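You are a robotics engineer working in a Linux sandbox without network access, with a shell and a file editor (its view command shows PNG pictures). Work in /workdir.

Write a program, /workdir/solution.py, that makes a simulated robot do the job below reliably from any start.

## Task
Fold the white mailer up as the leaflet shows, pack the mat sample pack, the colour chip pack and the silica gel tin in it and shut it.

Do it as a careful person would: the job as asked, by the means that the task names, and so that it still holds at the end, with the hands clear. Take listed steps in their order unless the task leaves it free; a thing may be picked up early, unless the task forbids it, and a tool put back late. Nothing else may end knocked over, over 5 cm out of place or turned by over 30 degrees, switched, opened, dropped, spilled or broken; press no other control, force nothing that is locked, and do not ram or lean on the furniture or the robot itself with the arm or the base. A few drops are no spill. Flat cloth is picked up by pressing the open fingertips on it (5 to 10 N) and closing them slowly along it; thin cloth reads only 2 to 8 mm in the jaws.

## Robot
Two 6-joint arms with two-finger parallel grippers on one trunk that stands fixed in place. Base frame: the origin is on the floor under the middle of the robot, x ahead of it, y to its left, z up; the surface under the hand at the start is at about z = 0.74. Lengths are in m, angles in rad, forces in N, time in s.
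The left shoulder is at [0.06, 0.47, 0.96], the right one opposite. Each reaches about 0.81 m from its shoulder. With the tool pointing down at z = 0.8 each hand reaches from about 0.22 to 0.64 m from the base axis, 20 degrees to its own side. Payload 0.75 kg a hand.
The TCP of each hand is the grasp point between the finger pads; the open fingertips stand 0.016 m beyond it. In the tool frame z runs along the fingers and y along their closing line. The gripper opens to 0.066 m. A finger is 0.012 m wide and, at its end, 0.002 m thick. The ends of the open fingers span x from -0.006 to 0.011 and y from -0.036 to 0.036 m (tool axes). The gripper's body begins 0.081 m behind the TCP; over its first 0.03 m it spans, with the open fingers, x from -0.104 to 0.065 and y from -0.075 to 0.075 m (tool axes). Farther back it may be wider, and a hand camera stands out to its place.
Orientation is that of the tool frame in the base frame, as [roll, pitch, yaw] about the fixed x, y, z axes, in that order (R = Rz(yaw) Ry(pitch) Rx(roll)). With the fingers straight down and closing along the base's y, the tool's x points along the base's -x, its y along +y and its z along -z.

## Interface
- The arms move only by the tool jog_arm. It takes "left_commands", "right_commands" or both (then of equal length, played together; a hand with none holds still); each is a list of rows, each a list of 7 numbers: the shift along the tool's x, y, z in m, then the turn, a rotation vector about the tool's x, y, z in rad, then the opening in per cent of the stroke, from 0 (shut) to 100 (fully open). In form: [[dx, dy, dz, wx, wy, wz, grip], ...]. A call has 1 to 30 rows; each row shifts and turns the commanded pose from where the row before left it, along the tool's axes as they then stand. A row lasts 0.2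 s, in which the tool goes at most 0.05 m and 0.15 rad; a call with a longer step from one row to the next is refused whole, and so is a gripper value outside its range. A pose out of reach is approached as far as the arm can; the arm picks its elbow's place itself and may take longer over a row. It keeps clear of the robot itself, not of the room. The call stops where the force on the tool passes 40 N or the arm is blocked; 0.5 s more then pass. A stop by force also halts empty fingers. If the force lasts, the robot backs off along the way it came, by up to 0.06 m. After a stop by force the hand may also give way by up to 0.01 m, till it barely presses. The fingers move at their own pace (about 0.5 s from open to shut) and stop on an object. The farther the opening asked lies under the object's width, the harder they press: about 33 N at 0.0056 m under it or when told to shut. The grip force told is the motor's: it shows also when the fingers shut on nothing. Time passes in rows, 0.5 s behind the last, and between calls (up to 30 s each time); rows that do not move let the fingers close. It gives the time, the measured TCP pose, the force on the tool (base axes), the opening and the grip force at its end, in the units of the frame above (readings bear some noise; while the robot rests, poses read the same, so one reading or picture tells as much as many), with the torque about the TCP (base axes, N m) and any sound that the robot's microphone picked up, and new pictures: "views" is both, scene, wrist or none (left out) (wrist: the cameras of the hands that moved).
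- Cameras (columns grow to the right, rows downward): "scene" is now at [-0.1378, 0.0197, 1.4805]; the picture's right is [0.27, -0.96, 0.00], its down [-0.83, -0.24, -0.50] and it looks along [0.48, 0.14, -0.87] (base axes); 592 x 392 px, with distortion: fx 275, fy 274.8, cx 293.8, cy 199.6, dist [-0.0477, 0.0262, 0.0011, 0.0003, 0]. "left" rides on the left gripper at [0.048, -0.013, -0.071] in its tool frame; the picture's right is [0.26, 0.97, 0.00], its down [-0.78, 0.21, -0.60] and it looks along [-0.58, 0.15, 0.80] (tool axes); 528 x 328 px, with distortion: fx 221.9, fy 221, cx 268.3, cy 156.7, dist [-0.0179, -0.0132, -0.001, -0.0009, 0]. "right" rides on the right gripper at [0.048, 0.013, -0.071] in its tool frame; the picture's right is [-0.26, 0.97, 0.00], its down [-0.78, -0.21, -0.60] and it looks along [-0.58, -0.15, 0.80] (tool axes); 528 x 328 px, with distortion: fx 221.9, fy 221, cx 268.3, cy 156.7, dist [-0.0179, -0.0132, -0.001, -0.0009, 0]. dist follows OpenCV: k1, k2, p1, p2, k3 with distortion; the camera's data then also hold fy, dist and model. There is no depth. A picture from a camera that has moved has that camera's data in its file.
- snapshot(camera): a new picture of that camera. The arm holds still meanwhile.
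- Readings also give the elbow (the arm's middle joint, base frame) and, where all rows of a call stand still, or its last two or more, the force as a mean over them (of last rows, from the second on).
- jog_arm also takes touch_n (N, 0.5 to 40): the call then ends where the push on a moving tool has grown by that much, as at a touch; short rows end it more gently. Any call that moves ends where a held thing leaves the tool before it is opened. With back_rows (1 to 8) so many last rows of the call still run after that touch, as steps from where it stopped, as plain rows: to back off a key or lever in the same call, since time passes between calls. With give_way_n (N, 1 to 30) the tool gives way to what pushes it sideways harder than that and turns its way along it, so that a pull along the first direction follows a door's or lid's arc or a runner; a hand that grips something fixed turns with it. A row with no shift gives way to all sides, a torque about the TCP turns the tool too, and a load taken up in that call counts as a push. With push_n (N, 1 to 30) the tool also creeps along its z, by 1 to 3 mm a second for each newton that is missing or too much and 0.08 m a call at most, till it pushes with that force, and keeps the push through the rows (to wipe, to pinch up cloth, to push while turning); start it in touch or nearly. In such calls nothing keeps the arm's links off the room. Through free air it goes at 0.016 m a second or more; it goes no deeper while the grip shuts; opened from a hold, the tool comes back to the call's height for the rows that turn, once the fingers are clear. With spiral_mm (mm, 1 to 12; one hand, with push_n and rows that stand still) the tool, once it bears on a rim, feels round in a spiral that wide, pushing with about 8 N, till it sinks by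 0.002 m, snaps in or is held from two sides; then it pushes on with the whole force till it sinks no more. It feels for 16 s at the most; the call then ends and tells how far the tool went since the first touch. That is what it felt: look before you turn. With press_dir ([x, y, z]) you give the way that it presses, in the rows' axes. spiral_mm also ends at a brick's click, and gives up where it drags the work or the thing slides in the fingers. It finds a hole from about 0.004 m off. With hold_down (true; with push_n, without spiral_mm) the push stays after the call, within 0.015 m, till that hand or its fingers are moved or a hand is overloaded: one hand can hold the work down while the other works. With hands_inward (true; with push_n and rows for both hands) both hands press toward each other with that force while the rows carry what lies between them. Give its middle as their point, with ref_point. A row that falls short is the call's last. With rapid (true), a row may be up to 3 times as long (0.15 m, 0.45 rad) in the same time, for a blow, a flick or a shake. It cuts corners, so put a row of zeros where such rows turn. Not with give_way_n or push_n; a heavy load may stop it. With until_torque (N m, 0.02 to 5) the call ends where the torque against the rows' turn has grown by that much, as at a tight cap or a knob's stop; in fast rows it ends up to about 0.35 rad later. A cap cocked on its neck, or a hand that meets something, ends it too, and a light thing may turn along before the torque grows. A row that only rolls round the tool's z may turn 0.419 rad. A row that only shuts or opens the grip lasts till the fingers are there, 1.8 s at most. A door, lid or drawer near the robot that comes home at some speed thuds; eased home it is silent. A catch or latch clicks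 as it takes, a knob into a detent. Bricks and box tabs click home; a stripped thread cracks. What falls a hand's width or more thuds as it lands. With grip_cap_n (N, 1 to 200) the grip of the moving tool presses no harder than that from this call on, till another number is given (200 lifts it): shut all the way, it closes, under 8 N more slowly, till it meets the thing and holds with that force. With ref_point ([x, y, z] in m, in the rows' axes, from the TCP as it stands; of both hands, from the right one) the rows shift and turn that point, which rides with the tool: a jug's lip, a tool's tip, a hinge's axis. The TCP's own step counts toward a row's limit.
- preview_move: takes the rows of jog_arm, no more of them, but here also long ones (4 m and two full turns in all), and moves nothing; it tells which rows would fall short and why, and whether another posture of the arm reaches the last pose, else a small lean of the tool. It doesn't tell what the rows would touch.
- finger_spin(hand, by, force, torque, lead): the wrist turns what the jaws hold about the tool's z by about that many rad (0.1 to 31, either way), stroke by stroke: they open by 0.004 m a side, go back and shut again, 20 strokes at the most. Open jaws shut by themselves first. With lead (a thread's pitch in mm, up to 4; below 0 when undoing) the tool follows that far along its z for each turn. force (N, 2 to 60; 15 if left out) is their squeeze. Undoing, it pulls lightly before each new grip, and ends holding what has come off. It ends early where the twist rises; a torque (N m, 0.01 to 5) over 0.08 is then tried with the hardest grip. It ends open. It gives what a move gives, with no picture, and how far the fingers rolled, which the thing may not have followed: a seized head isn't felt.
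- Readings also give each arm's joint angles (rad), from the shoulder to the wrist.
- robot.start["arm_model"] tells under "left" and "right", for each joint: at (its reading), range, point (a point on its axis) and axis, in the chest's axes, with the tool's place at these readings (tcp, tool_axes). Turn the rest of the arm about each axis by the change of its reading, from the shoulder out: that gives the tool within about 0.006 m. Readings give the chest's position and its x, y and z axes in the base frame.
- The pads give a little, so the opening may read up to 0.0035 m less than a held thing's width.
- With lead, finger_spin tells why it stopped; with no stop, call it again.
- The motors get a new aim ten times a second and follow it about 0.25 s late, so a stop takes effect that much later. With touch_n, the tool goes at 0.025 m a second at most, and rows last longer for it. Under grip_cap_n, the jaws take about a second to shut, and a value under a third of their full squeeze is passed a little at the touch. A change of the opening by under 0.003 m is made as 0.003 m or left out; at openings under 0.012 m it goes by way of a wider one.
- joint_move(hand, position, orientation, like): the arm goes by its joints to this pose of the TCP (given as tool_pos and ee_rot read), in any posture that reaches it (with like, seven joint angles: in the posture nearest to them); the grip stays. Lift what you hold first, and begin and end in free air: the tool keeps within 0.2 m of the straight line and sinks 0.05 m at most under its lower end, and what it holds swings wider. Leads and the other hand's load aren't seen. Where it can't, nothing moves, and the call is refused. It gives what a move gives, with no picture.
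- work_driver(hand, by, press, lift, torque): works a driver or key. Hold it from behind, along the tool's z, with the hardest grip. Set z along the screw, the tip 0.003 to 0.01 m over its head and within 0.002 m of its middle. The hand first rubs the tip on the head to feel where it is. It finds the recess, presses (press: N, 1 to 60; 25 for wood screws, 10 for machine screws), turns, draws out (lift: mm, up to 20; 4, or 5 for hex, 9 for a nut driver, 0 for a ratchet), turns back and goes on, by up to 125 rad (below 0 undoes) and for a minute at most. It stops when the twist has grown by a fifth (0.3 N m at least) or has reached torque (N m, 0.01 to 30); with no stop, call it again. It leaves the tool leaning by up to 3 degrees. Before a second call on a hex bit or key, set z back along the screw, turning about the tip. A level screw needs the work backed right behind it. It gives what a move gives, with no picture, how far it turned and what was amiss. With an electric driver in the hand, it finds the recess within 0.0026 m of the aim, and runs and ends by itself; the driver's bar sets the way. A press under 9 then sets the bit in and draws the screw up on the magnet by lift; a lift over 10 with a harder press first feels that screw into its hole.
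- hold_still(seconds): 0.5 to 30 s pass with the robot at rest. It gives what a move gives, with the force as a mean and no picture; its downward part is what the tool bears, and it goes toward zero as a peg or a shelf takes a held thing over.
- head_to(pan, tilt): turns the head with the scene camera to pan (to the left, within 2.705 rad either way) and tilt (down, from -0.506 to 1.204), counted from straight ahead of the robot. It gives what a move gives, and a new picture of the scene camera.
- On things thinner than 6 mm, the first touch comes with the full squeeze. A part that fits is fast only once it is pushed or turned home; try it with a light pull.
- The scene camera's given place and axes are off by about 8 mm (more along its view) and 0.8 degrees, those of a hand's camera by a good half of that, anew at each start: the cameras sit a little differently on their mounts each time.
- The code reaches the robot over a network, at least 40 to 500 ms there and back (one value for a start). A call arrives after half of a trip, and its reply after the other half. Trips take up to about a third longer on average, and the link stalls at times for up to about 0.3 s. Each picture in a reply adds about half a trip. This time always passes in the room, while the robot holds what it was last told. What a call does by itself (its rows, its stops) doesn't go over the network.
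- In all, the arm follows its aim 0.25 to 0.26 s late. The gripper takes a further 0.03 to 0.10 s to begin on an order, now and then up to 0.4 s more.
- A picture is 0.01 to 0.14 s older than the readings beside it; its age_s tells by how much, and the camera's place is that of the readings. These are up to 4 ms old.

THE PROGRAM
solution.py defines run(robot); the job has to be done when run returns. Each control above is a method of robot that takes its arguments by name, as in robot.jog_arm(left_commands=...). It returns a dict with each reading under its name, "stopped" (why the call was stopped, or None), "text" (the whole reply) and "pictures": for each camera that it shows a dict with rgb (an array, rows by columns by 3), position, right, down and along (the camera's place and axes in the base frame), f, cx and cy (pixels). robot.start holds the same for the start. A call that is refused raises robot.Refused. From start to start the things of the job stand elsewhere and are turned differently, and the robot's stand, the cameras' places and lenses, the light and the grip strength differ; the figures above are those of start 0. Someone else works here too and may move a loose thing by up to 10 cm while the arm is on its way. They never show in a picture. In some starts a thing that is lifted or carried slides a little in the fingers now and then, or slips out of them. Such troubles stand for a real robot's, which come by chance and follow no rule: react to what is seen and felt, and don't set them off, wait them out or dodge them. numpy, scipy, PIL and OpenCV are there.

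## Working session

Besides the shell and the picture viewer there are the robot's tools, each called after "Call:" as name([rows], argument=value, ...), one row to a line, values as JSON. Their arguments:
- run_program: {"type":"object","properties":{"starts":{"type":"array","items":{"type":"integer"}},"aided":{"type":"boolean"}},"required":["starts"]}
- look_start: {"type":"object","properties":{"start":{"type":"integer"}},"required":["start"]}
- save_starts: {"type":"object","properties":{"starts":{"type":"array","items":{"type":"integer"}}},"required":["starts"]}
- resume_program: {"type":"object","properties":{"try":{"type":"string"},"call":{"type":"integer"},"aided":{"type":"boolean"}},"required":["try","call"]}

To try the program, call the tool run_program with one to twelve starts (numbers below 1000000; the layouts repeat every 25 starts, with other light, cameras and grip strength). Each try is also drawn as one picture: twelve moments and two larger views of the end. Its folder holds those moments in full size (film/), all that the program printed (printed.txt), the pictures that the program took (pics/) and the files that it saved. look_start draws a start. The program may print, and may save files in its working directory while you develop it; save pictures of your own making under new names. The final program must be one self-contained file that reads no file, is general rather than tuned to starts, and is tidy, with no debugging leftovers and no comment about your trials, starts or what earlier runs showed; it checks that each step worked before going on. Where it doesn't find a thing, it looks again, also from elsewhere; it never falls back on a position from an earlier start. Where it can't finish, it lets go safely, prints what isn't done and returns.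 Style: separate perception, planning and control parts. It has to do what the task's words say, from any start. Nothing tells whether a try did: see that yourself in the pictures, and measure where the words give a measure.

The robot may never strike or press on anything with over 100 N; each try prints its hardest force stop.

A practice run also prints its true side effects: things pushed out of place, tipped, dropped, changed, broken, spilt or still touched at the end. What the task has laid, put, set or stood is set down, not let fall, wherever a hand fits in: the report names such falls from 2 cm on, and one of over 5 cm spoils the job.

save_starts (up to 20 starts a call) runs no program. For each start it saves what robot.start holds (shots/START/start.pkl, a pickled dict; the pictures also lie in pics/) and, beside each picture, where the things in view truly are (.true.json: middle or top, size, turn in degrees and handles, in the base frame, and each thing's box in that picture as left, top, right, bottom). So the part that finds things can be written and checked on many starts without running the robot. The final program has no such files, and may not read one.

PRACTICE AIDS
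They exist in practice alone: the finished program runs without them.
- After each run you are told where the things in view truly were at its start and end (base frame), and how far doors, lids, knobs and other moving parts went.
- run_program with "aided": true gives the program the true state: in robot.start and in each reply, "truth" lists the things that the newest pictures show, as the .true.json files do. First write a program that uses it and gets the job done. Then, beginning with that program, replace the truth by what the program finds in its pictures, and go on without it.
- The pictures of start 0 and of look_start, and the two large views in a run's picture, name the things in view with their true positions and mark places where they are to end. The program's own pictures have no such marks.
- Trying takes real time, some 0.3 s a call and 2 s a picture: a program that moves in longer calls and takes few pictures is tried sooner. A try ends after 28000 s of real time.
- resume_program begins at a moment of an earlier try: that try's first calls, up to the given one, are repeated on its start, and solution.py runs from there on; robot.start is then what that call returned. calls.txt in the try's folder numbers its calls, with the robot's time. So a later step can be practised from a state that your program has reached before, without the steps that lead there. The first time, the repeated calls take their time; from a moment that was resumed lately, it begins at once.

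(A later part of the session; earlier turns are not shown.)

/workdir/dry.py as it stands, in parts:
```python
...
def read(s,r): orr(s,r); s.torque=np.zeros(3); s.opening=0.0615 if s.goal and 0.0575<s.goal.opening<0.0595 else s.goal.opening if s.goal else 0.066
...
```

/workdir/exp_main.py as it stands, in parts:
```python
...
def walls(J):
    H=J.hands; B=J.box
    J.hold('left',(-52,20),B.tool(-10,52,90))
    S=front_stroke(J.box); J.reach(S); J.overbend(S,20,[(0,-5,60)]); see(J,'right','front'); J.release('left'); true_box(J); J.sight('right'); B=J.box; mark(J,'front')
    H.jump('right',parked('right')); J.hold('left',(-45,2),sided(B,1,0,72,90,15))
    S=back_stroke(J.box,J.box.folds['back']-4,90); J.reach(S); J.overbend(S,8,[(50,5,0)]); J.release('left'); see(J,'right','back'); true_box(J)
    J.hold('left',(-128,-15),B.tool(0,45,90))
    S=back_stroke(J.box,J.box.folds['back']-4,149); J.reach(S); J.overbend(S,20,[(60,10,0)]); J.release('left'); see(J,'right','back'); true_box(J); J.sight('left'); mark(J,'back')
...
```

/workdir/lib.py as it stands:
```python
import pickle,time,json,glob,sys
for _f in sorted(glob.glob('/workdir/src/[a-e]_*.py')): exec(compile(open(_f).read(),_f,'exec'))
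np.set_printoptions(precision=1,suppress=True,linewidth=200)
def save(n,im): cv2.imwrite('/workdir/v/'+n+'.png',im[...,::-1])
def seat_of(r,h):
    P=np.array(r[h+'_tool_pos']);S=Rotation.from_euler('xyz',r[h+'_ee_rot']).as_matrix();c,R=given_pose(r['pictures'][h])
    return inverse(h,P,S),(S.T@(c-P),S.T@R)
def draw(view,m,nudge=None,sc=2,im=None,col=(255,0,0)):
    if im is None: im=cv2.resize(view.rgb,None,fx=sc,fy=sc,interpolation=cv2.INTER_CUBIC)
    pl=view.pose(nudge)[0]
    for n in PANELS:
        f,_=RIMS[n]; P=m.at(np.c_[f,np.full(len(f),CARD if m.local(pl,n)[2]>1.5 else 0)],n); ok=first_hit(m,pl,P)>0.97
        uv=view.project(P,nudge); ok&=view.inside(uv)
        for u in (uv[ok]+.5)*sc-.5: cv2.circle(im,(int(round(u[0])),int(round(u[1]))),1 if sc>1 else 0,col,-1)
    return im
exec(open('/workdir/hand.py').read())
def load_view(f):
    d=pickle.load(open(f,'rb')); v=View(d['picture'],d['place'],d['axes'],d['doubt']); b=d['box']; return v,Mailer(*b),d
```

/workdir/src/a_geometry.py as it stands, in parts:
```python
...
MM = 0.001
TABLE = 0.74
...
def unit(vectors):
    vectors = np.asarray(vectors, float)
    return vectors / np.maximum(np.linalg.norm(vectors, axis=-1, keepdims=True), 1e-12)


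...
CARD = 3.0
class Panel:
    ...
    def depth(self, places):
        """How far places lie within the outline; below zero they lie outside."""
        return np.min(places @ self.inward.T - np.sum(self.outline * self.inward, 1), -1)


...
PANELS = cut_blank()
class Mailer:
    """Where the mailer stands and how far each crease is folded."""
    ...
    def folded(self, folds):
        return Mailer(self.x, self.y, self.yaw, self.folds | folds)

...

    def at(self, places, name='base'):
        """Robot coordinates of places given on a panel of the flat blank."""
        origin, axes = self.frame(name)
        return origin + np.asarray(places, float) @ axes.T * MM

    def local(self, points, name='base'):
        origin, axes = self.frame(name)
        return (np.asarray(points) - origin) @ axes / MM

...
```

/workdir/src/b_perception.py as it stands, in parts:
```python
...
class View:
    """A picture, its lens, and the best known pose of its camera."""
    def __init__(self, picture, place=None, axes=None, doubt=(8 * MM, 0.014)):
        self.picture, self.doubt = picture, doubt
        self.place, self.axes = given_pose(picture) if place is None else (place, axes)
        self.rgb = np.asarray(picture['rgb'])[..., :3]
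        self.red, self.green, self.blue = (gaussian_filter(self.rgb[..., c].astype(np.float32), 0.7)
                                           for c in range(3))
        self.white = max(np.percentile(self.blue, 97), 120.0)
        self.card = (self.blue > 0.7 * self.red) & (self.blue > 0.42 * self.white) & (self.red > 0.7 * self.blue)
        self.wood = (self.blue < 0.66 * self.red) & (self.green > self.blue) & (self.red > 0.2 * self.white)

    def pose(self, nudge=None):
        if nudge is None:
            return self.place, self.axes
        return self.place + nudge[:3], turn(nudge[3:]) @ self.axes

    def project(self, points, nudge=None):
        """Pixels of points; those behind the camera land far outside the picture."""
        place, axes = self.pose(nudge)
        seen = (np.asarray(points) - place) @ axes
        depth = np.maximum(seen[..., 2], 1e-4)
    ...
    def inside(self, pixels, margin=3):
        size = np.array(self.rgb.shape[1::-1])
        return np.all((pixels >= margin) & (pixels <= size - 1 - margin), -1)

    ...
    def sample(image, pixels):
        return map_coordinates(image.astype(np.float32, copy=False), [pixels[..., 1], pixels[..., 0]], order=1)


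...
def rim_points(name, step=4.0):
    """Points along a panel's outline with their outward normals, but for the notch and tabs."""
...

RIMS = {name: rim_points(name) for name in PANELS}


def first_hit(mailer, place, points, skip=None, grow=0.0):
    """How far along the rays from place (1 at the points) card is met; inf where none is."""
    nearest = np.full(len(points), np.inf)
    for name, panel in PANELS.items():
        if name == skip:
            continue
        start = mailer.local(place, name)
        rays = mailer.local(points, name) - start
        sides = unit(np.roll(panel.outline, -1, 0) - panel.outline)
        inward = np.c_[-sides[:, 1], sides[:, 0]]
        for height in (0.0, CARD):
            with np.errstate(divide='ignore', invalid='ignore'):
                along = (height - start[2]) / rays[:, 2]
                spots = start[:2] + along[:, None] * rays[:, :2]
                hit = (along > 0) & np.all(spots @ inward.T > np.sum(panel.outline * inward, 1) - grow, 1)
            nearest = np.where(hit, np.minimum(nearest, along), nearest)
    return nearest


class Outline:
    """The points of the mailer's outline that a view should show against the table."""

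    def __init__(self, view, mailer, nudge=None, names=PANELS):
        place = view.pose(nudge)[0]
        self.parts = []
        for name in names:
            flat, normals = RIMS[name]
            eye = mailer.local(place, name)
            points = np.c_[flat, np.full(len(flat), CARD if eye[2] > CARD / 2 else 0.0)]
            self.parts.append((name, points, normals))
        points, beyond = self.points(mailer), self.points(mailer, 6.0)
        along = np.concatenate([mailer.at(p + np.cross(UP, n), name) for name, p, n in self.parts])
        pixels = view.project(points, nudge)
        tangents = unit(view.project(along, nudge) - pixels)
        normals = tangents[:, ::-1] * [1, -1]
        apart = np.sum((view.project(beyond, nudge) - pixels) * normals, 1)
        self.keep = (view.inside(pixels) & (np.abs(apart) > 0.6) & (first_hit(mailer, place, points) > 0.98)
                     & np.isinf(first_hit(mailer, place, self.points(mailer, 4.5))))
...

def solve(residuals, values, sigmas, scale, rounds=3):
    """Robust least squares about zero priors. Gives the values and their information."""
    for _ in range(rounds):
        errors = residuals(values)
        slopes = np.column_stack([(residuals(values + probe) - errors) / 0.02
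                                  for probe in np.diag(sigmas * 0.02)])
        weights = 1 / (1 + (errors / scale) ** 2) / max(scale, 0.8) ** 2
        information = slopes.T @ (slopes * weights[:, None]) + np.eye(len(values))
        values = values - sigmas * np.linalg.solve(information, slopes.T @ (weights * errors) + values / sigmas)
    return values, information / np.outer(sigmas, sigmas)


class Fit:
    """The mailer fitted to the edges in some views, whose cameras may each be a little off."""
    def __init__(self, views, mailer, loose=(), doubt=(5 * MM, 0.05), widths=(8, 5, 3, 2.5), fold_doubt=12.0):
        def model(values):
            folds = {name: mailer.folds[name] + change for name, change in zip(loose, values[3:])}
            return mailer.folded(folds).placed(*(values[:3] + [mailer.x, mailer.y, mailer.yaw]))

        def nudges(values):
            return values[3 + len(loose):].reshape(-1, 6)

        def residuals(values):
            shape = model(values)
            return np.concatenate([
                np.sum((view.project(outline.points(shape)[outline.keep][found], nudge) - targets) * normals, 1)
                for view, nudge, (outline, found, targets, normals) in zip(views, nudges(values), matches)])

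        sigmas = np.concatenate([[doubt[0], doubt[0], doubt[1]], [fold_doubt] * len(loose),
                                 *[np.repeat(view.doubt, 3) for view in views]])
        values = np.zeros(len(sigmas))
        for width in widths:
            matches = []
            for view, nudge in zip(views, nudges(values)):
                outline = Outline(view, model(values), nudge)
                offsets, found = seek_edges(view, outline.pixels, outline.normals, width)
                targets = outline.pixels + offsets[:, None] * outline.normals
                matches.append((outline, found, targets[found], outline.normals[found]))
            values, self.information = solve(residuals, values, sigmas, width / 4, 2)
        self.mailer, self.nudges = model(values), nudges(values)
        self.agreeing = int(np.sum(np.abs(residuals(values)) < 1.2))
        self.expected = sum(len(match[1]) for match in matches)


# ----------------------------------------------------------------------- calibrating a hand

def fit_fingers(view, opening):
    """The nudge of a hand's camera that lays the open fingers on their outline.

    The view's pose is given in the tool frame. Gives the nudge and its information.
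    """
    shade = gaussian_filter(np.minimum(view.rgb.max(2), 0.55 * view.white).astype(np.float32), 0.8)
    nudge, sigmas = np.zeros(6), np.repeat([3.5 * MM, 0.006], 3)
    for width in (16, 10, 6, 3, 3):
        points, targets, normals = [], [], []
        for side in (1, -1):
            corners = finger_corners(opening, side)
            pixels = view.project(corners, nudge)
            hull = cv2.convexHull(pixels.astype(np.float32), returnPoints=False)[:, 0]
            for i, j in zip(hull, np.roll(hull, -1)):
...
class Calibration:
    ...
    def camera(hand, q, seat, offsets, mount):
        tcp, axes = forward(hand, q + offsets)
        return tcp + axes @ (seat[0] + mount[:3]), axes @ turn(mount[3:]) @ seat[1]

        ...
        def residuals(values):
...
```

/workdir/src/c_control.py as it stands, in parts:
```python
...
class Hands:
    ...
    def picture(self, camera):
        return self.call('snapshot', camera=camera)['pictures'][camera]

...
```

View /workdir/v/a.png

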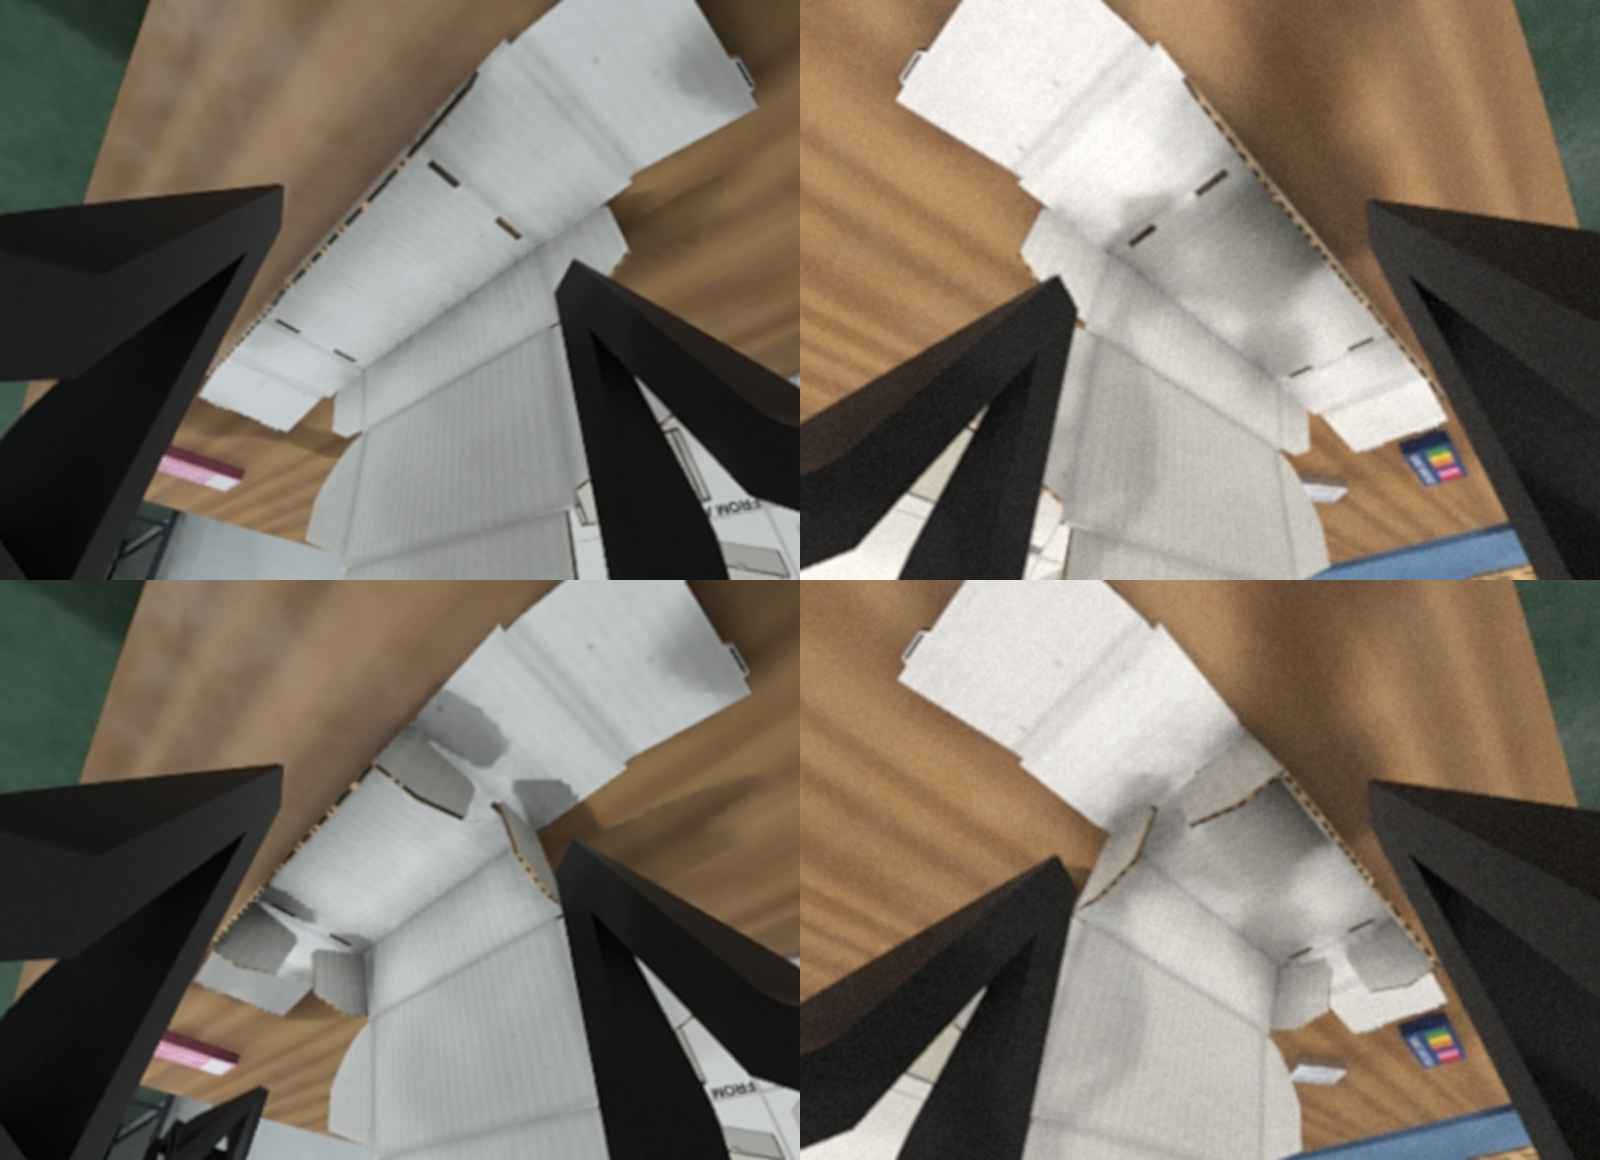

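```bash
cd /workdir; cp -r src old/src_ctx7; python - <<'E'
s=open('src/b_perception.py').read()
a=s.index("        self.rgb = np.asarray"); b=s.index("    def pose(self")
s=s[:a]+'''        self.rgb = np.asarray(picture['rgb'])[..., :3]
        colours = gaussian_filter(self.rgb.astype(np.float32), (0.7, 0.7, 0))
        low, high = np.percentile(colours[..., 2], [93, 98])
        white = np.median(colours[(colours[..., 2] >= low) & (colours[..., 2] <= high)], 0)
        if white[2] < 110 or np.ptp(white) > 0.2 * white[2]:
            white = np.full(3, 190.0)
        self.white, self.colours = white[2], (colours / white).astype(np.float32)
        red, green, blue = np.moveaxis(self.colours, 2, 0)
        self.pale = blue - 0.5 * np.maximum(red - blue, 0)
        self.card = ((blue > 0.76 * red) & (red > 0.76 * blue) & (blue > 0.36)).astype(np.float32)
        self.wood = ((blue < 0.72 * red) & (green > blue) & (red > 0.17)).astype(np.float32)
        dark = ((blue > 0.72 * red) & (self.colours.max(2) < 0.36)) | (self.colours.max(2) < 0.17)
        self.hidden = cv2.dilate(cv2.morphologyEx(dark.astype(np.float32), cv2.MORPH_OPEN, np.ones((6, 6))),
                                 np.ones((9, 9)))

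'''+s[b:]
s=s.replace("return map_coordinates(image.astype(np.float32, copy=False), [pixels[..., 1], pixels[..., 0]], order=1)","return map_coordinates(image, [pixels[..., 1], pixels[..., 0]], order=1)")
a=s.index("RIMS = {"); b=s.index("def solve(")
s=s[:a]+'''RIMS = {name: rim_points(name) for name in PANELS}


class Wire:
    """Points along all cut edges, creases and slots of the blank, halfway through the card."""

    def __init__(self):
        names, rows = list(PANELS), []
        for index, (name, panel) in enumerate(PANELS.items()):
            for point, normal in zip(*RIMS[name]):
                beside = [other for other in PANELS if other != name
                          and PANELS[other].depth(point + 0.8 * normal[:2]) > 0]
                if not any(PANELS[other].parent == name for other in beside):
                    crease = panel.parent in beside
                    rows.append([*point, *normal[:2], index, names.index(panel.parent) if crease else index, 0])
        rows += [[91 * s, y * t, s, 0, 0, 0, 1] for s in (1, -1) for t in (1, -1) for y in np.arange(20, 36, 3)]
        rows = np.array(rows)
        self.points = np.c_[rows[:, :2], np.full(len(rows), CARD / 2)] * MM
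        self.outward = np.c_[rows[:, 2:4], np.zeros(len(rows))]
        self.panel, self.partner, self.slot = rows[:, 4].astype(int), rows[:, 5].astype(int), rows[:, 6] > 0
        self.cut = self.panel == self.partner
        self.walls = np.array([np.resize(np.c_[panel.inward, np.sum(panel.outline * panel.inward, 1) * MM], (8, 3))
                               for panel in PANELS.values()], np.float32)

    def placed(self, frames, chosen=slice(None)):
        origins, axes = (part[self.panel[chosen]] for part in frames)
        return origins + np.einsum('nij,nj->ni', axes, self.points[chosen])

    def hits(self, frames, place, points):
        """For each panel, how far along the rays from place (1 at the points) it is met; inf if it is not."""
        origins, axes = frames
        start = np.einsum('pi,pij->pj', place - origins, axes)[:, None].astype(np.float32)
        rays = ((points - place) @ axes).astype(np.float32)
        along = (CARD / 2 * MM - start[..., 2]) / np.where(rays[..., 2] == 0, 1e-9, rays[..., 2])
        spots = start[..., :2] + along[..., None] * rays[..., :2]
        depths = self.walls[..., :2] @ spots.transpose(0, 2, 1) - self.walls[..., 2:]
        return np.where((along > 0) & (depths.min(1) > -0.3 * MM), along, np.inf)


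WIRE = Wire()


class Outline:
    """The edges of the mailer that a view should show: steps from card to table, and dark lines on card."""

    def __init__(self, view, mailer, nudge=None):
        frames, (place, camera) = mailer.frames(), view.pose(nudge)
        points, axes = WIRE.placed(frames), frames[1][WIRE.panel]
        outward, across = np.einsum('nij,nj->ni', axes, WIRE.outward), axes[:, :, 2]
        pixels = view.project(points, nudge)
        tangents = view.project(points + np.cross(across, outward) * MM, nudge) - pixels
        normals = unit(tangents)[:, ::-1] * [1, -1]
        scale = view.picture['f'] / np.maximum((points - place) @ camera[:, 2], 0.01)
        thickness = np.where(WIRE.slot[:, None], outward * 5, across * CARD) * MM
        half = np.abs(np.sum((view.project(points + thickness / 2, nudge) - pixels) * normals, 1))
        half = np.where(WIRE.cut, half, scale * CARD / 2 * MM)
        dark = WIRE.slot | (WIRE.cut & (np.sum((place - points) * outward, 1) > 0))
        sidestep = normals @ camera[:, :2].T * ((half + 2.5) / scale)[:, None]
        hits = WIRE.hits(frames, place, np.vstack([points, points - sidestep, points + sidestep]))
        hits, behind, ahead = np.split(hits, 3, axis=1)
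        hits[WIRE.panel, np.arange(len(points))] = hits[WIRE.partner, np.arange(len(points))] = np.inf
        near = 1 - 0.004 * scale / view.picture['f']
        behind, ahead = behind.min(0), ahead.min(0)
        seen = (view.inside(pixels, 6) & (hits.min(0) > near) & (np.minimum(behind, ahead) > 4 * near - 3)
                & (np.linalg.norm(tangents, axis=1) > 0.25 * scale * MM))
        behind, ahead = np.isfinite(behind), np.isfinite(ahead)
        line = behind & ahead & dark & (half > 0.45)
        self.chosen = np.flatnonzero(seen & (line | (behind != ahead)) & (view.sample(view.hidden, pixels) < 0.5))
        self.line, self.normals = line[self.chosen], (normals * np.where(behind, 1, -1)[:, None])[self.chosen]
        self.shifts = np.where(line, 0, np.where(dark, -half, half))[self.chosen]
        self.pixels = pixels[self.chosen] + self.shifts[:, None] * self.normals
        rays = points[self.chosen] - place
        ground = place + rays * ((TABLE - place[2]) / np.minimum(rays[:, 2], -1e-6))[:, None]
        self.sure = self.line | ((np.abs(ground[:, 0] - 0.45) < 0.24) & (np.abs(ground[:, 1]) < 0.5))


def seek_edges(view, outline, width):
    """Along each normal of an outline: the offset at which its edge shows, and whether it does."""
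    steps = np.arange(-width - 3, width + 3.01, 0.5)
    line = outline.pixels[:, None] + steps[:, None] * outline.normals[:, None]
    beside = outline.normals[:, None, ::-1] * [1, -1]
    pale = (view.sample(view.pale, line + beside) + view.sample(view.pale, line - beside)) / 2
    card, wood = view.sample(view.card, line) > 0.5, view.sample(view.wood, line) > 0.5
    falls = (pale[:, 5:-7] - pale[:, 7:-5]) / 0.045 * (card[:, :-12] & wood[:, 12:])
    banks = np.minimum(pale[:, :-12], pale[:, 12:])
    dips = (banks - pale[:, 6:-6]) / (0.04 + 0.1 * np.maximum(banks, 0)) * (card[:, :-12] & card[:, 12:])
    response, offsets = np.where(outline.line[:, None], dips, falls), steps[6:-6]
    best = np.argmax(response * (1 - 0.4 * (offsets / width) ** 2), 1)
    rows, index = np.arange(len(best)), np.clip(best, 1, len(offsets) - 2)
    before, peak, after = (response[rows, index + k] for k in (-1, 0, 1))
    found = (peak > 1) & (best == index) & (peak >= np.maximum(before, after))
    return offsets[index] + 0.25 * (before - after) / np.minimum(before - 2 * peak + after, -1e-6), found


def support(views, mailer, width=2.5):
    """How well a shape agrees with the views: its edges that show, less those that should and do not."""
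    total = 0.0
    for view in views:
        outline = Outline(view, mailer)
        offsets, found = seek_edges(view, outline, width)
        total += np.sum(np.where(found, 1 - 0.6 * (offsets / width) ** 2, -0.6 * outline.sure))
    return total


'''+s[b:]
a=s.index("        def residuals(values):\n            shape = model"); b=s.index("        sigmas = np.concatenate([[doubt")
s=s[:a]+'''        def residuals(values):
            frames = model(values).frames()
            return np.concatenate([
                np.sum((view.project(WIRE.placed(frames, chosen), nudge) - targets) * normals, 1)
                for view, nudge, (chosen, targets, normals) in zip(views, nudges(values), matches)])

'''+s[b:]
a=s.index("            matches = []"); b=s.index("# ----------------------------------------------------------------------- calibrating")
s=s[:a]+'''            matches, self.expected = [], 0
            for view, nudge in zip(views, nudges(values)):
                outline = Outline(view, model(values), nudge)
                offsets, found = seek_edges(view, outline, width)
                targets = outline.pixels + (offsets - outline.shifts)[:, None] * outline.normals
                matches.append((outline.chosen[found], targets[found], outline.normals[found]))
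                self.expected += np.sum(outline.sure | found)
            values, self.information = solve(residuals, values, sigmas, width / 4, 2)
        self.mailer, self.nudges = model(values), nudges(values)
        self.agreeing = int(np.sum(np.abs(residuals(values)) < 1.2))


'''+s[b:]
s=s.replace("0.55 * view.white).astype","0.55 * view.white).astype")
open('src/b_perception.py','w').write(s)
g=open('src/a_geometry.py').read()
g=g.replace('''    def at(self, places, name='base'):''','''    def frames(self):
        """The origins and axes of all panels."""
        return tuple(map(np.array, zip(*map(self.frame, PANELS))))

    def at(self, places, name='base'):''')
open('src/a_geometry.py','w').write(g)
l=open('lib.py').read()
a=l.index('def draw'); b=l.index("exec(open('/workdir/hand.py')")
l=l[:a]+'''def draw(view,m,nudge=None,sc=2):
    im=cv2.resize(view.rgb,None,fx=sc,fy=sc,interpolation=cv2.INTER_CUBIC); o=Outline(view,m,nudge); off,fo=seek_edges(view,o,2.5)
    for u,f,l,su in zip((o.pixels+.5)*sc-.5,fo&(np.abs(off)<1.2),o.line,o.sure): cv2.circle(im,(int(round(u[0])),int(round(u[1]))),1,((0,255,255) if l else (0,255,0)) if f else ((255,0,255) if l else (255,0,0)) if su else (0,0,255),-1)
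    return im
TN={'front wall':'front','back wall':'back','lid':'lid','tuck flap':'tuck'}
for _w,_m in (('left','-'),('right','+')):
    for _a,_b in (('outer wall','outer'),('wall top','top'),('inner wall','inner'),('front ear','front ear'),('back ear','back ear'),('lid wing','wing')): TN[f'{_w} {_a}']=_b+_m
def true_folds(T): return {TN[t['name'][13:]]:t['now'] for t in T or [] if t['name'][13:] in TN and 'now' in t}
def true_pose(T): return next(((*t['centre'][:2],np.radians(t['yaw'])) for t in T or [] if t['name']=='white mailer'),None)
'''+l[b:]
open('lib.py','w').write(l)
E
cat > t.py <<'E'
from lib import *
ims=[]
for run,tag in (('053','back'),('053','ears-'),('053','ears+'),('065','side-'),('067','lidback'),('067','packed'),('067','upright'),('068','wings'),('069','wings'),('069','shut')):
    L=[load_view(glob.glob(f'runs/{run}_start7/view*{tag}{c}.pkl')[0]) for c in ('left','right','scene')]
    F={}
    for v,m,d in L: F|=true_folds(d['truth'])
    T=L[2][1].folded(F).placed(*true_pose(L[2][2]['truth'])); V=[L[0][0],L[1][0]]
    if tag in('side-','lidback','packed','upright','wings','shut'): T=T.folded({k:90 for k in PANELS if 'ear' in k}|{'front':89.5,'back':89.5})
    t0=time.time(); f=Fit(V,T,list(T.folds),doubt=(8*MM,.05),widths=(8,5,3,2.5),fold_doubt=5); b=f.mailer; t1=time.time(); s=support(V,b); t2=time.time()
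    print(tag,f'{f.agreeing}/{f.expected} d({(b.x-T.x)*1000:.1f},{(b.y-T.y)*1000:.1f},{np.degrees(b.yaw-T.yaw):.1f})',*[f'{k}:{b.folds[k]:.0f}/{v:.0f}' for k,v in T.folds.items() if abs(b.folds[k]-v)>2],f'{t1-t0:.2f}s {s:.0f} {t2-t1:.3f}s',np.round(np.abs(f.nudges).max(0)*1000,1))
    if tag in('ears+','side-','wings') and run!='068': ims.append(np.hstack([draw(v,b,n)[:500,120:920] for v,n in zip(V,f.nudges)]))
save('a',np.vstack(ims))
E
python t.py
```

```text
back 330/560 d(-1.5,-0.4,-1.1) front:74/78 back:86/83 lid:6/9 outer+:-2/0 top+:3/0 back ear-:-3/-1 wing-:3/0 0.92s 100 0.031s [ 0.   0.2  0.4 11.4  2.3  4.2]
ears- 304/435 d(-0.8,-1.1,-0.6) back:76/73 lid:5/9 front ear+:2/-1 wing+:8/5 outer+:-4/0 top+:3/0 inner+:20/16 wing-:-2/0 0.88s 2 0.029s [ 1.2  0.4  1.7 12.5  3.3  3.1]
ears+ 304/461 d(-1.0,-2.0,-0.6) back:75/73 lid:6/9 outer+:-2/0 top+:2/0 0.93s -43 0.033s [ 1.1  0.3  0.8 14.5  6.6  4.7]
side- 225/365 d(-2.2,-1.0,0.0) top+:74/86 top-:71/86 0.65s -41 0.019s [1.1 1.6 1.2 5.2 3.  3.9]
lidback 270/406 d(-2.6,0.6,-0.1) top+:71/86 top-:73/86 0.68s 18 0.020s [0.8 0.7 1.4 5.3 2.4 1.9]
packed 271/393 d(-2.8,0.4,-0.0) top+:71/86 top-:71/85 inner-:92/94 0.54s -19 0.022s [1.1 0.6 1.4 5.7 1.7 2.3]
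upright 215/351 d(-2.2,0.3,0.3) back:92/90 top+:71/86 wing-:-3/-0 outer-:86/90 top-:72/85 0.56s 35 0.026s [0.8 1.  0.4 3.3 2.6 3.3]
wings 245/405 d(-1.7,-1.6,0.0) back:92/90 lid:21/24 wing+:80/82 top+:77/86 outer-:87/90 top-:75/85 0.82s -32 0.028s [0.9 1.1 1.1 6.2 3.4 3.7]
wings 228/385 d(-1.9,-1.0,0.1) back:92/90 lid:32/34 wing+:84/87 top+:81/86 top-:79/85 0.86s -44 0.028s [0.6 1.  0.4 8.6 6.3 2.9]
shut 234/330 d(-1.6,-0.5,-0.1) back:93/90 top-:77/85 0.88s 14 0.029s [0.9 1.2 0.6 7.3 1.9 2.3]
```

View /workdir/v/a.png

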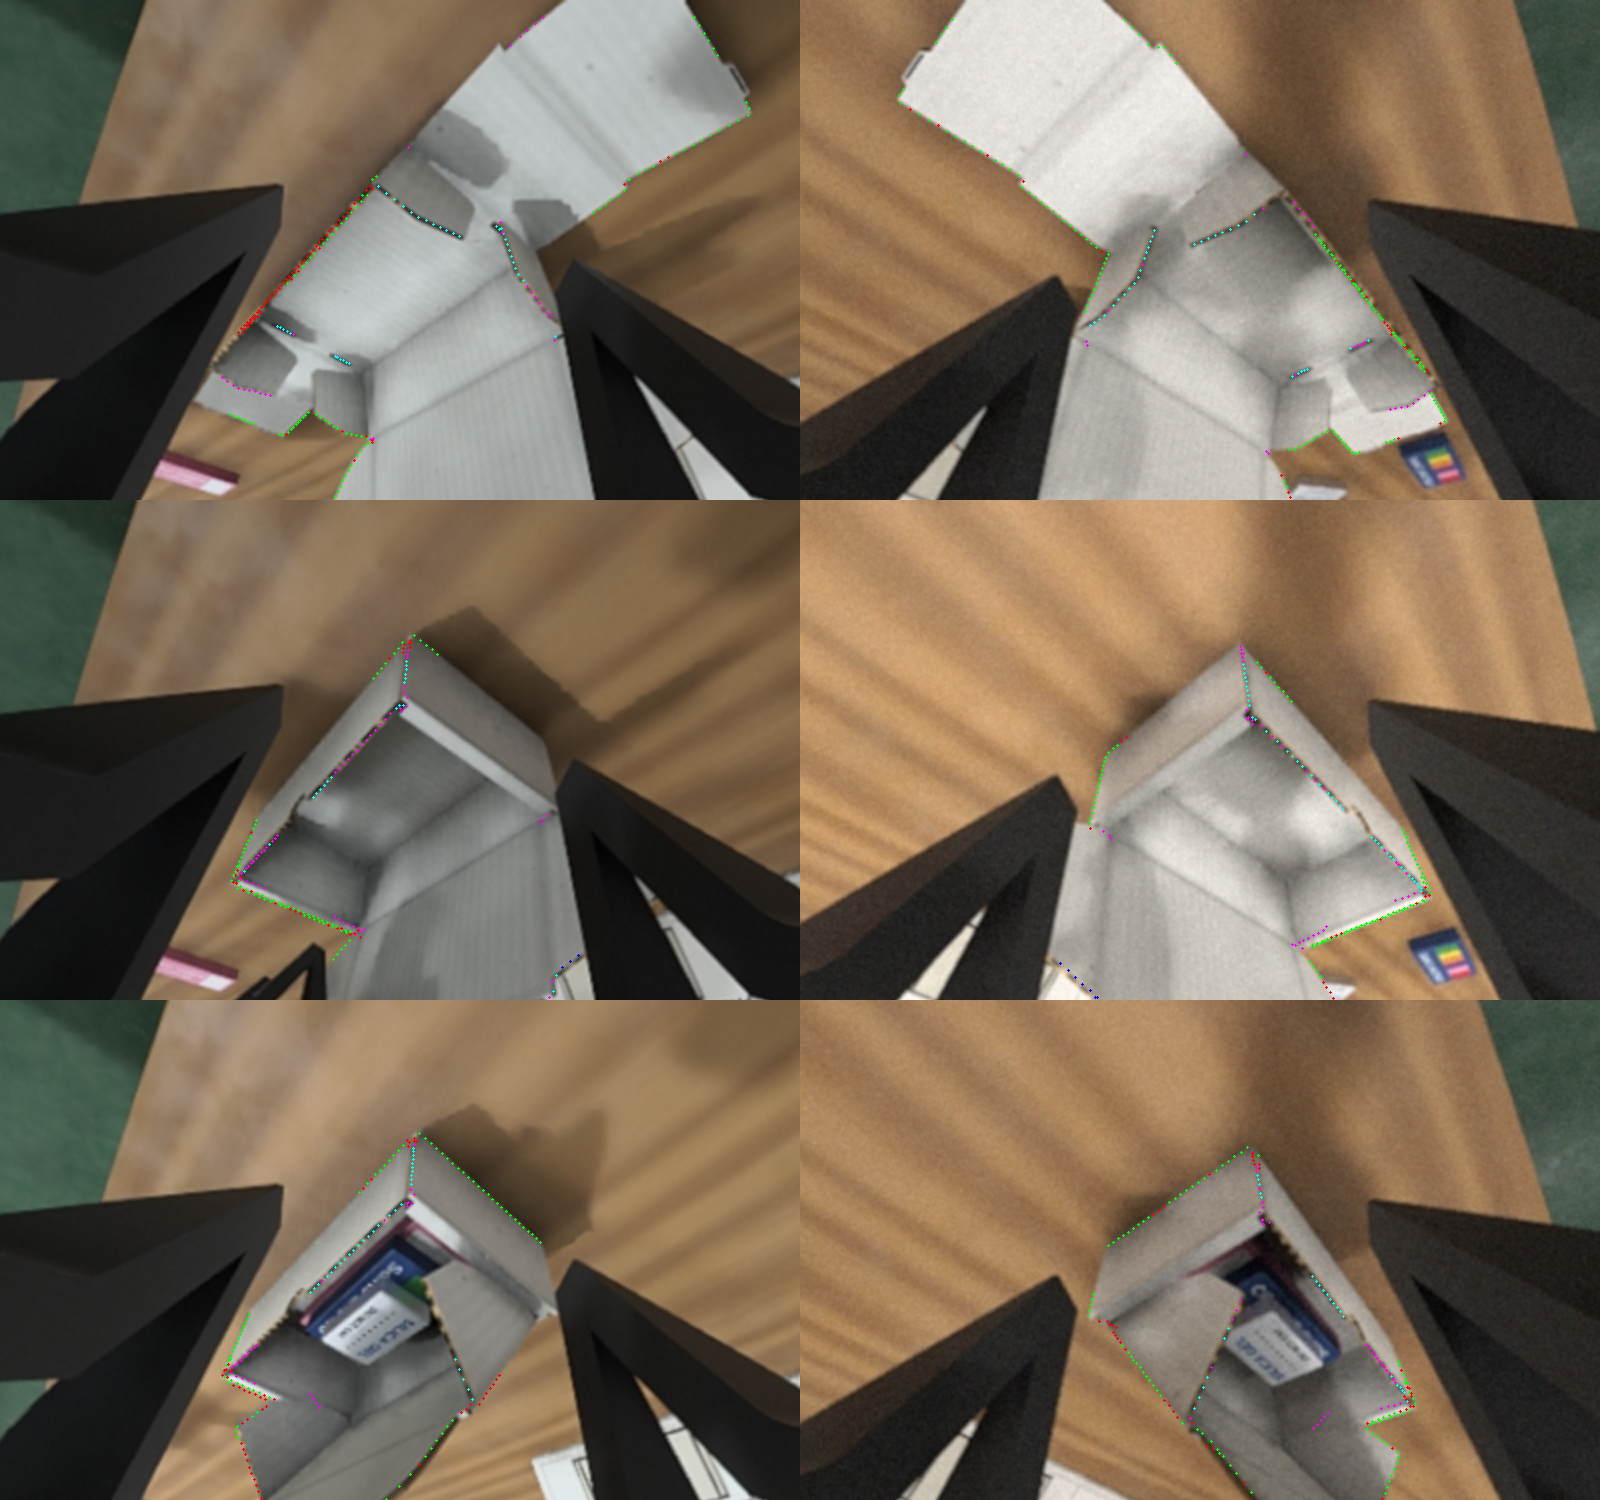

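```bash
cd /workdir; python - <<'E'
s=open('src/b_perception.py').read()
a=s.index("        hits, behind, ahead = np.split"); b=s.index("        line = behind & ahead")
s=s[:a]+'''        hits = hits.reshape(len(PANELS), 3, -1)
        _, behind, ahead = np.isfinite(hits).any(0)
        for own in (WIRE.panel, WIRE.partner):
            hits[own, :, np.arange(len(points))] = np.inf
        covered = (1 - hits.min(0)) * view.picture['f'] / scale > np.array([[4], [25], [25]]) * MM
        seen = view.inside(pixels, 6) & ~covered.any(0) & (np.linalg.norm(tangents, axis=1) > 0.25 * scale * MM)
'''+s[b:]
open('src/b_perception.py','w').write(s)
t=open('t.py').read()
t=t.replace("f'{t1-t0:.2f}s {s:.0f} {t2-t1:.3f}s',np.round(np.abs(f.nudges).max(0)*1000,1)","f'{s:.0f}',np.round(f.nudges.ravel()*1000,0)").replace("tag in('ears+','side-','wings')","tag in('back','lidback')").replace("[:500,120:920]","[:,120:920]")
open('t.py','w').write(t)
E
python t.py; python - <<'E'
from lib import *
for f in ('053_start7/view245backscene','065_start7/view477side-scene','069_start7/view713shutscene'):
    v,m,d=load_view(f'runs/{f}.pkl'); P=true_pose(d['truth']); B=Mailer(*P,true_folds(d['truth']))
    for t in d['truth']:
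        n=TN.get(t['name'][13:])
        if n and n[-1]!='-': print(n,t['now'],B.local(t['pivot']),B.local(t['centre'],n),end=' | ')
    print(); print([ (t['centre'],t['tilt'],t['foot_top_z']) for t in d['truth'] if t['name']=='white mailer'])
E
```

```text
back 330/560 d(-1.5,-0.4,-1.1) front:74/78 back:86/83 lid:6/9 outer+:-2/0 top+:3/0 back ear-:-3/-1 wing-:3/0 100 [  0.   0.   0.   4.   2.  -4.   0.  -0.  -0. -11.  -2.   4.]
ears- 304/435 d(-0.8,-1.1,-0.6) back:76/73 lid:5/9 front ear+:2/-1 wing+:8/5 outer+:-4/0 top+:3/0 inner+:20/16 wing-:-2/0 2 [ -1.  -0.  -0.   3.   3.  -2.   1.   0.  -2. -13.  -3.  -3.]
ears+ 304/461 d(-1.0,-2.0,-0.6) back:75/73 lid:6/9 outer+:-2/0 top+:2/0 -43 [ -1.  -0.   1.   2.   2.   0.   1.   0.  -1. -14.  -7.  -5.]
side- 324/466 d(-1.9,-1.0,-0.1) top+:75/86 top-:70/86 -51 [-1.  1.  0. -1.  2.  1.  1. -1. -2. -6. -4. -5.]
lidback 309/449 d(-2.2,0.0,-0.1) top+:72/86 top-:71/86 -35 [-1.  1.  0. -2.  4. -1.  1. -1. -2. -6. -3. -2.]
packed 297/434 d(-2.5,-0.0,-0.0) top+:72/86 top-:72/85 -47 [-1.  1.  0. -2.  3. -1.  1. -1. -2. -6. -2. -3.]
upright 315/456 d(-1.0,-1.1,0.1) back:92/90 top+:71/86 top-:71/85 -9 [-1.  1.  0. -3.  4.  1.  1. -1. -2. -6. -4. -4.]
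wings 361/519 d(-1.1,-1.8,-0.1) back:92/90 wing+:79/82 top+:75/86 top-:74/85 -29 [-1.  1.  1. -3.  4.  2.  1. -1. -2. -7. -5. -6.]
wings 336/502 d(-1.6,-1.5,-0.0) back:92/90 wing+:84/87 top+:82/86 top-:80/85 -45 [ -1.   1.   0.  -2.   4.   2.   1.  -1.  -0. -10.  -6.  -5.]
shut 347/447 d(-1.6,-1.0,0.1) back:92/90 lid:80/83 top-:78/85 12 [-1.  1.  1.  1.  4.  0.  1. -1. -1. -9. -4. -4.]
inner+ 16.6 [166.  -1.   2.] [196.2  -1.    1.2] | front ear+ -0.7 [ 94. -59.  32.] [116.7 -60.   30.3] | top+ 0.4 [159.  -1.   2.] [163.  -1.   2.] | wing+ 5.1 [ 87.  57. 111.] [119.8  55.  110.5] | outer+ 0.0 [98. -0.  1.] [129.  -1.   2.] | back ear+ -1.3 [95. 56. 33.] [117.3  56.   30.5] | 
[([0.416, 0.003, 0.742], 0, [0.74, 0.743])]
wing+ 5.5 [ 86.8  46.5 111. ] [119.4  45.1 110.4] | top+ 86.3 [99.   0.3 62. ] [163.1   0.3   1.5] | outer+ 89.5 [98.   0.3  1. ] [128.7   0.3   1.9] | inner+ 93.1 [92.   0.4 63. ] [196.4   0.4   1.1] | 
[([0.421, 0.006, 0.741], 0, [0.74, 0.743])]
top+ 85.4 [98.1  1.1 62. ] [163.    1.    1.5] | outer+ 89.6 [98.1  1.1  1. ] [128.7   1.1   1.8] | wing+ 88.8 [86.9  3.6 67. ] [130.8  -1.4   2.5] | inner+ 93.9 [92.1  0.8 63. ] [196.5   0.8   1.3] | 
[([0.402, -0.006, 0.741], 0, [0.74, 0.743])]
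```

View /workdir/v/a.png

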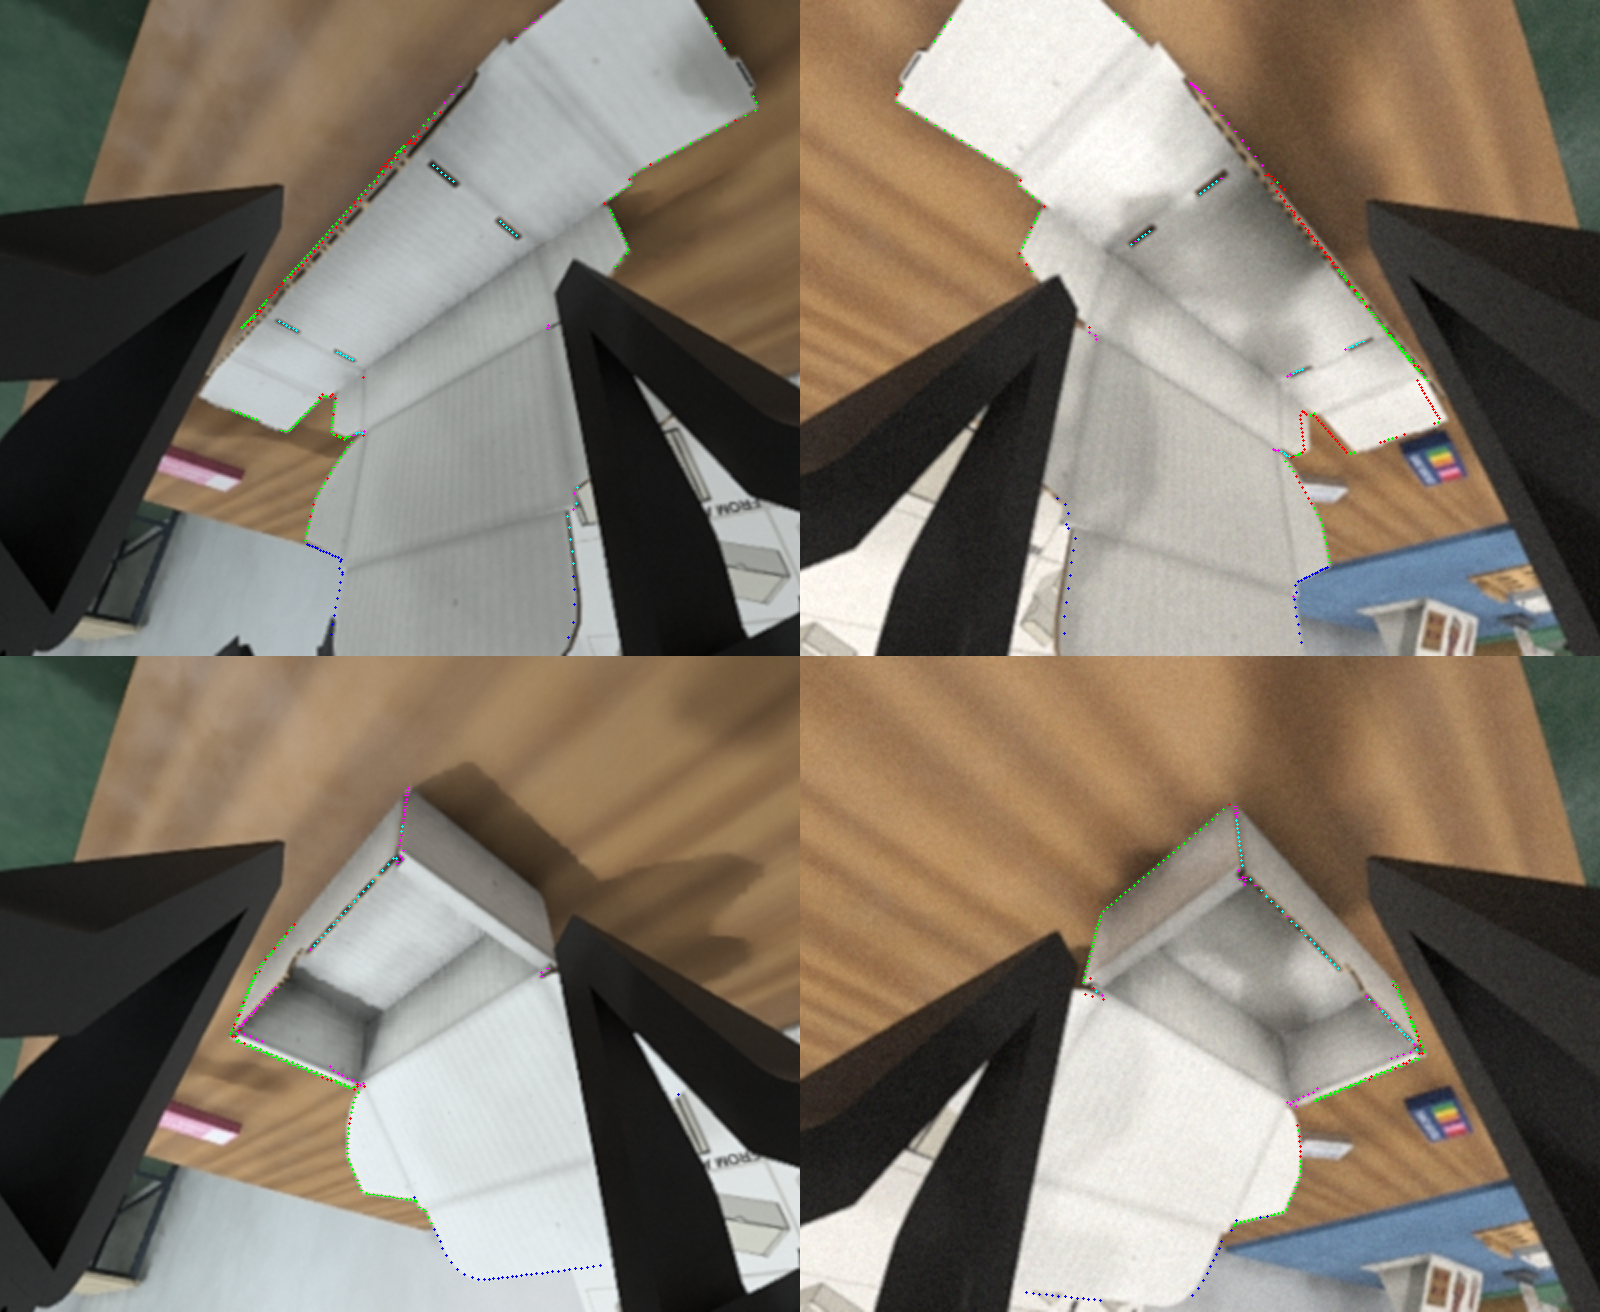

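```bash
cd /workdir; cat > t1.py <<'E'
from lib import *
V=[load_view(f'runs/{f}.pkl')[0] for f in ('053_start7/view238backleft','067_start7/view501lidbackleft','069_start7/view657wingsright')]
for s in (1,3,5,9,12,16,18,20,23):
    d=pickle.load(open(f'shots/{s}/start.pkl','rb')); V.append(View(d['pictures']['left' if s%2 else 'right']))
ims=[]
for v in V:
    m=np.stack([v.wood*0.8,v.card*0.8,v.hidden*0.8],-1); ims.append(np.hstack([cv2.resize(v.rgb,(264,164)),cv2.resize((m*255).astype(np.uint8),(264,164))]))
save('a',np.vstack([np.hstack(ims[i:i+3]) for i in range(0,12,3)]))
v=V[1]
for p in ((290,110),(300,95),(262,125),(235,110),(180,100),(120,60),(100,200),(390,230),(200,180)): print(p,np.round(v.colours[p[1],p[0]],2).tolist(),end=' ')
E
python t1.py
```

```text
(290, 110) [0.5899999737739563, 0.5600000023841858, 0.5199999809265137] (300, 95) [0.3700000047683716, 0.3400000035762787, 0.3199999928474426] (262, 125) [0.9200000166893005, 0.9200000166893005, 0.9200000166893005] (235, 110) [0.7200000286102295, 0.699999988079071, 0.6700000166893005] (180, 100) [0.1899999976158142, 0.1599999964237213, 0.14000000059604645] (120, 60) [0.6800000071525574, 0.550000011920929, 0.4300000071525574] (100, 200) [0.10000000149011612, 0.10000000149011612, 0.10999999940395355] (390, 230) [0.11999999731779099, 0.10999999940395355, 0.10999999940395355] (200, 180) [0.5699999928474426, 0.5600000023841858, 0.5400000214576721] 
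```

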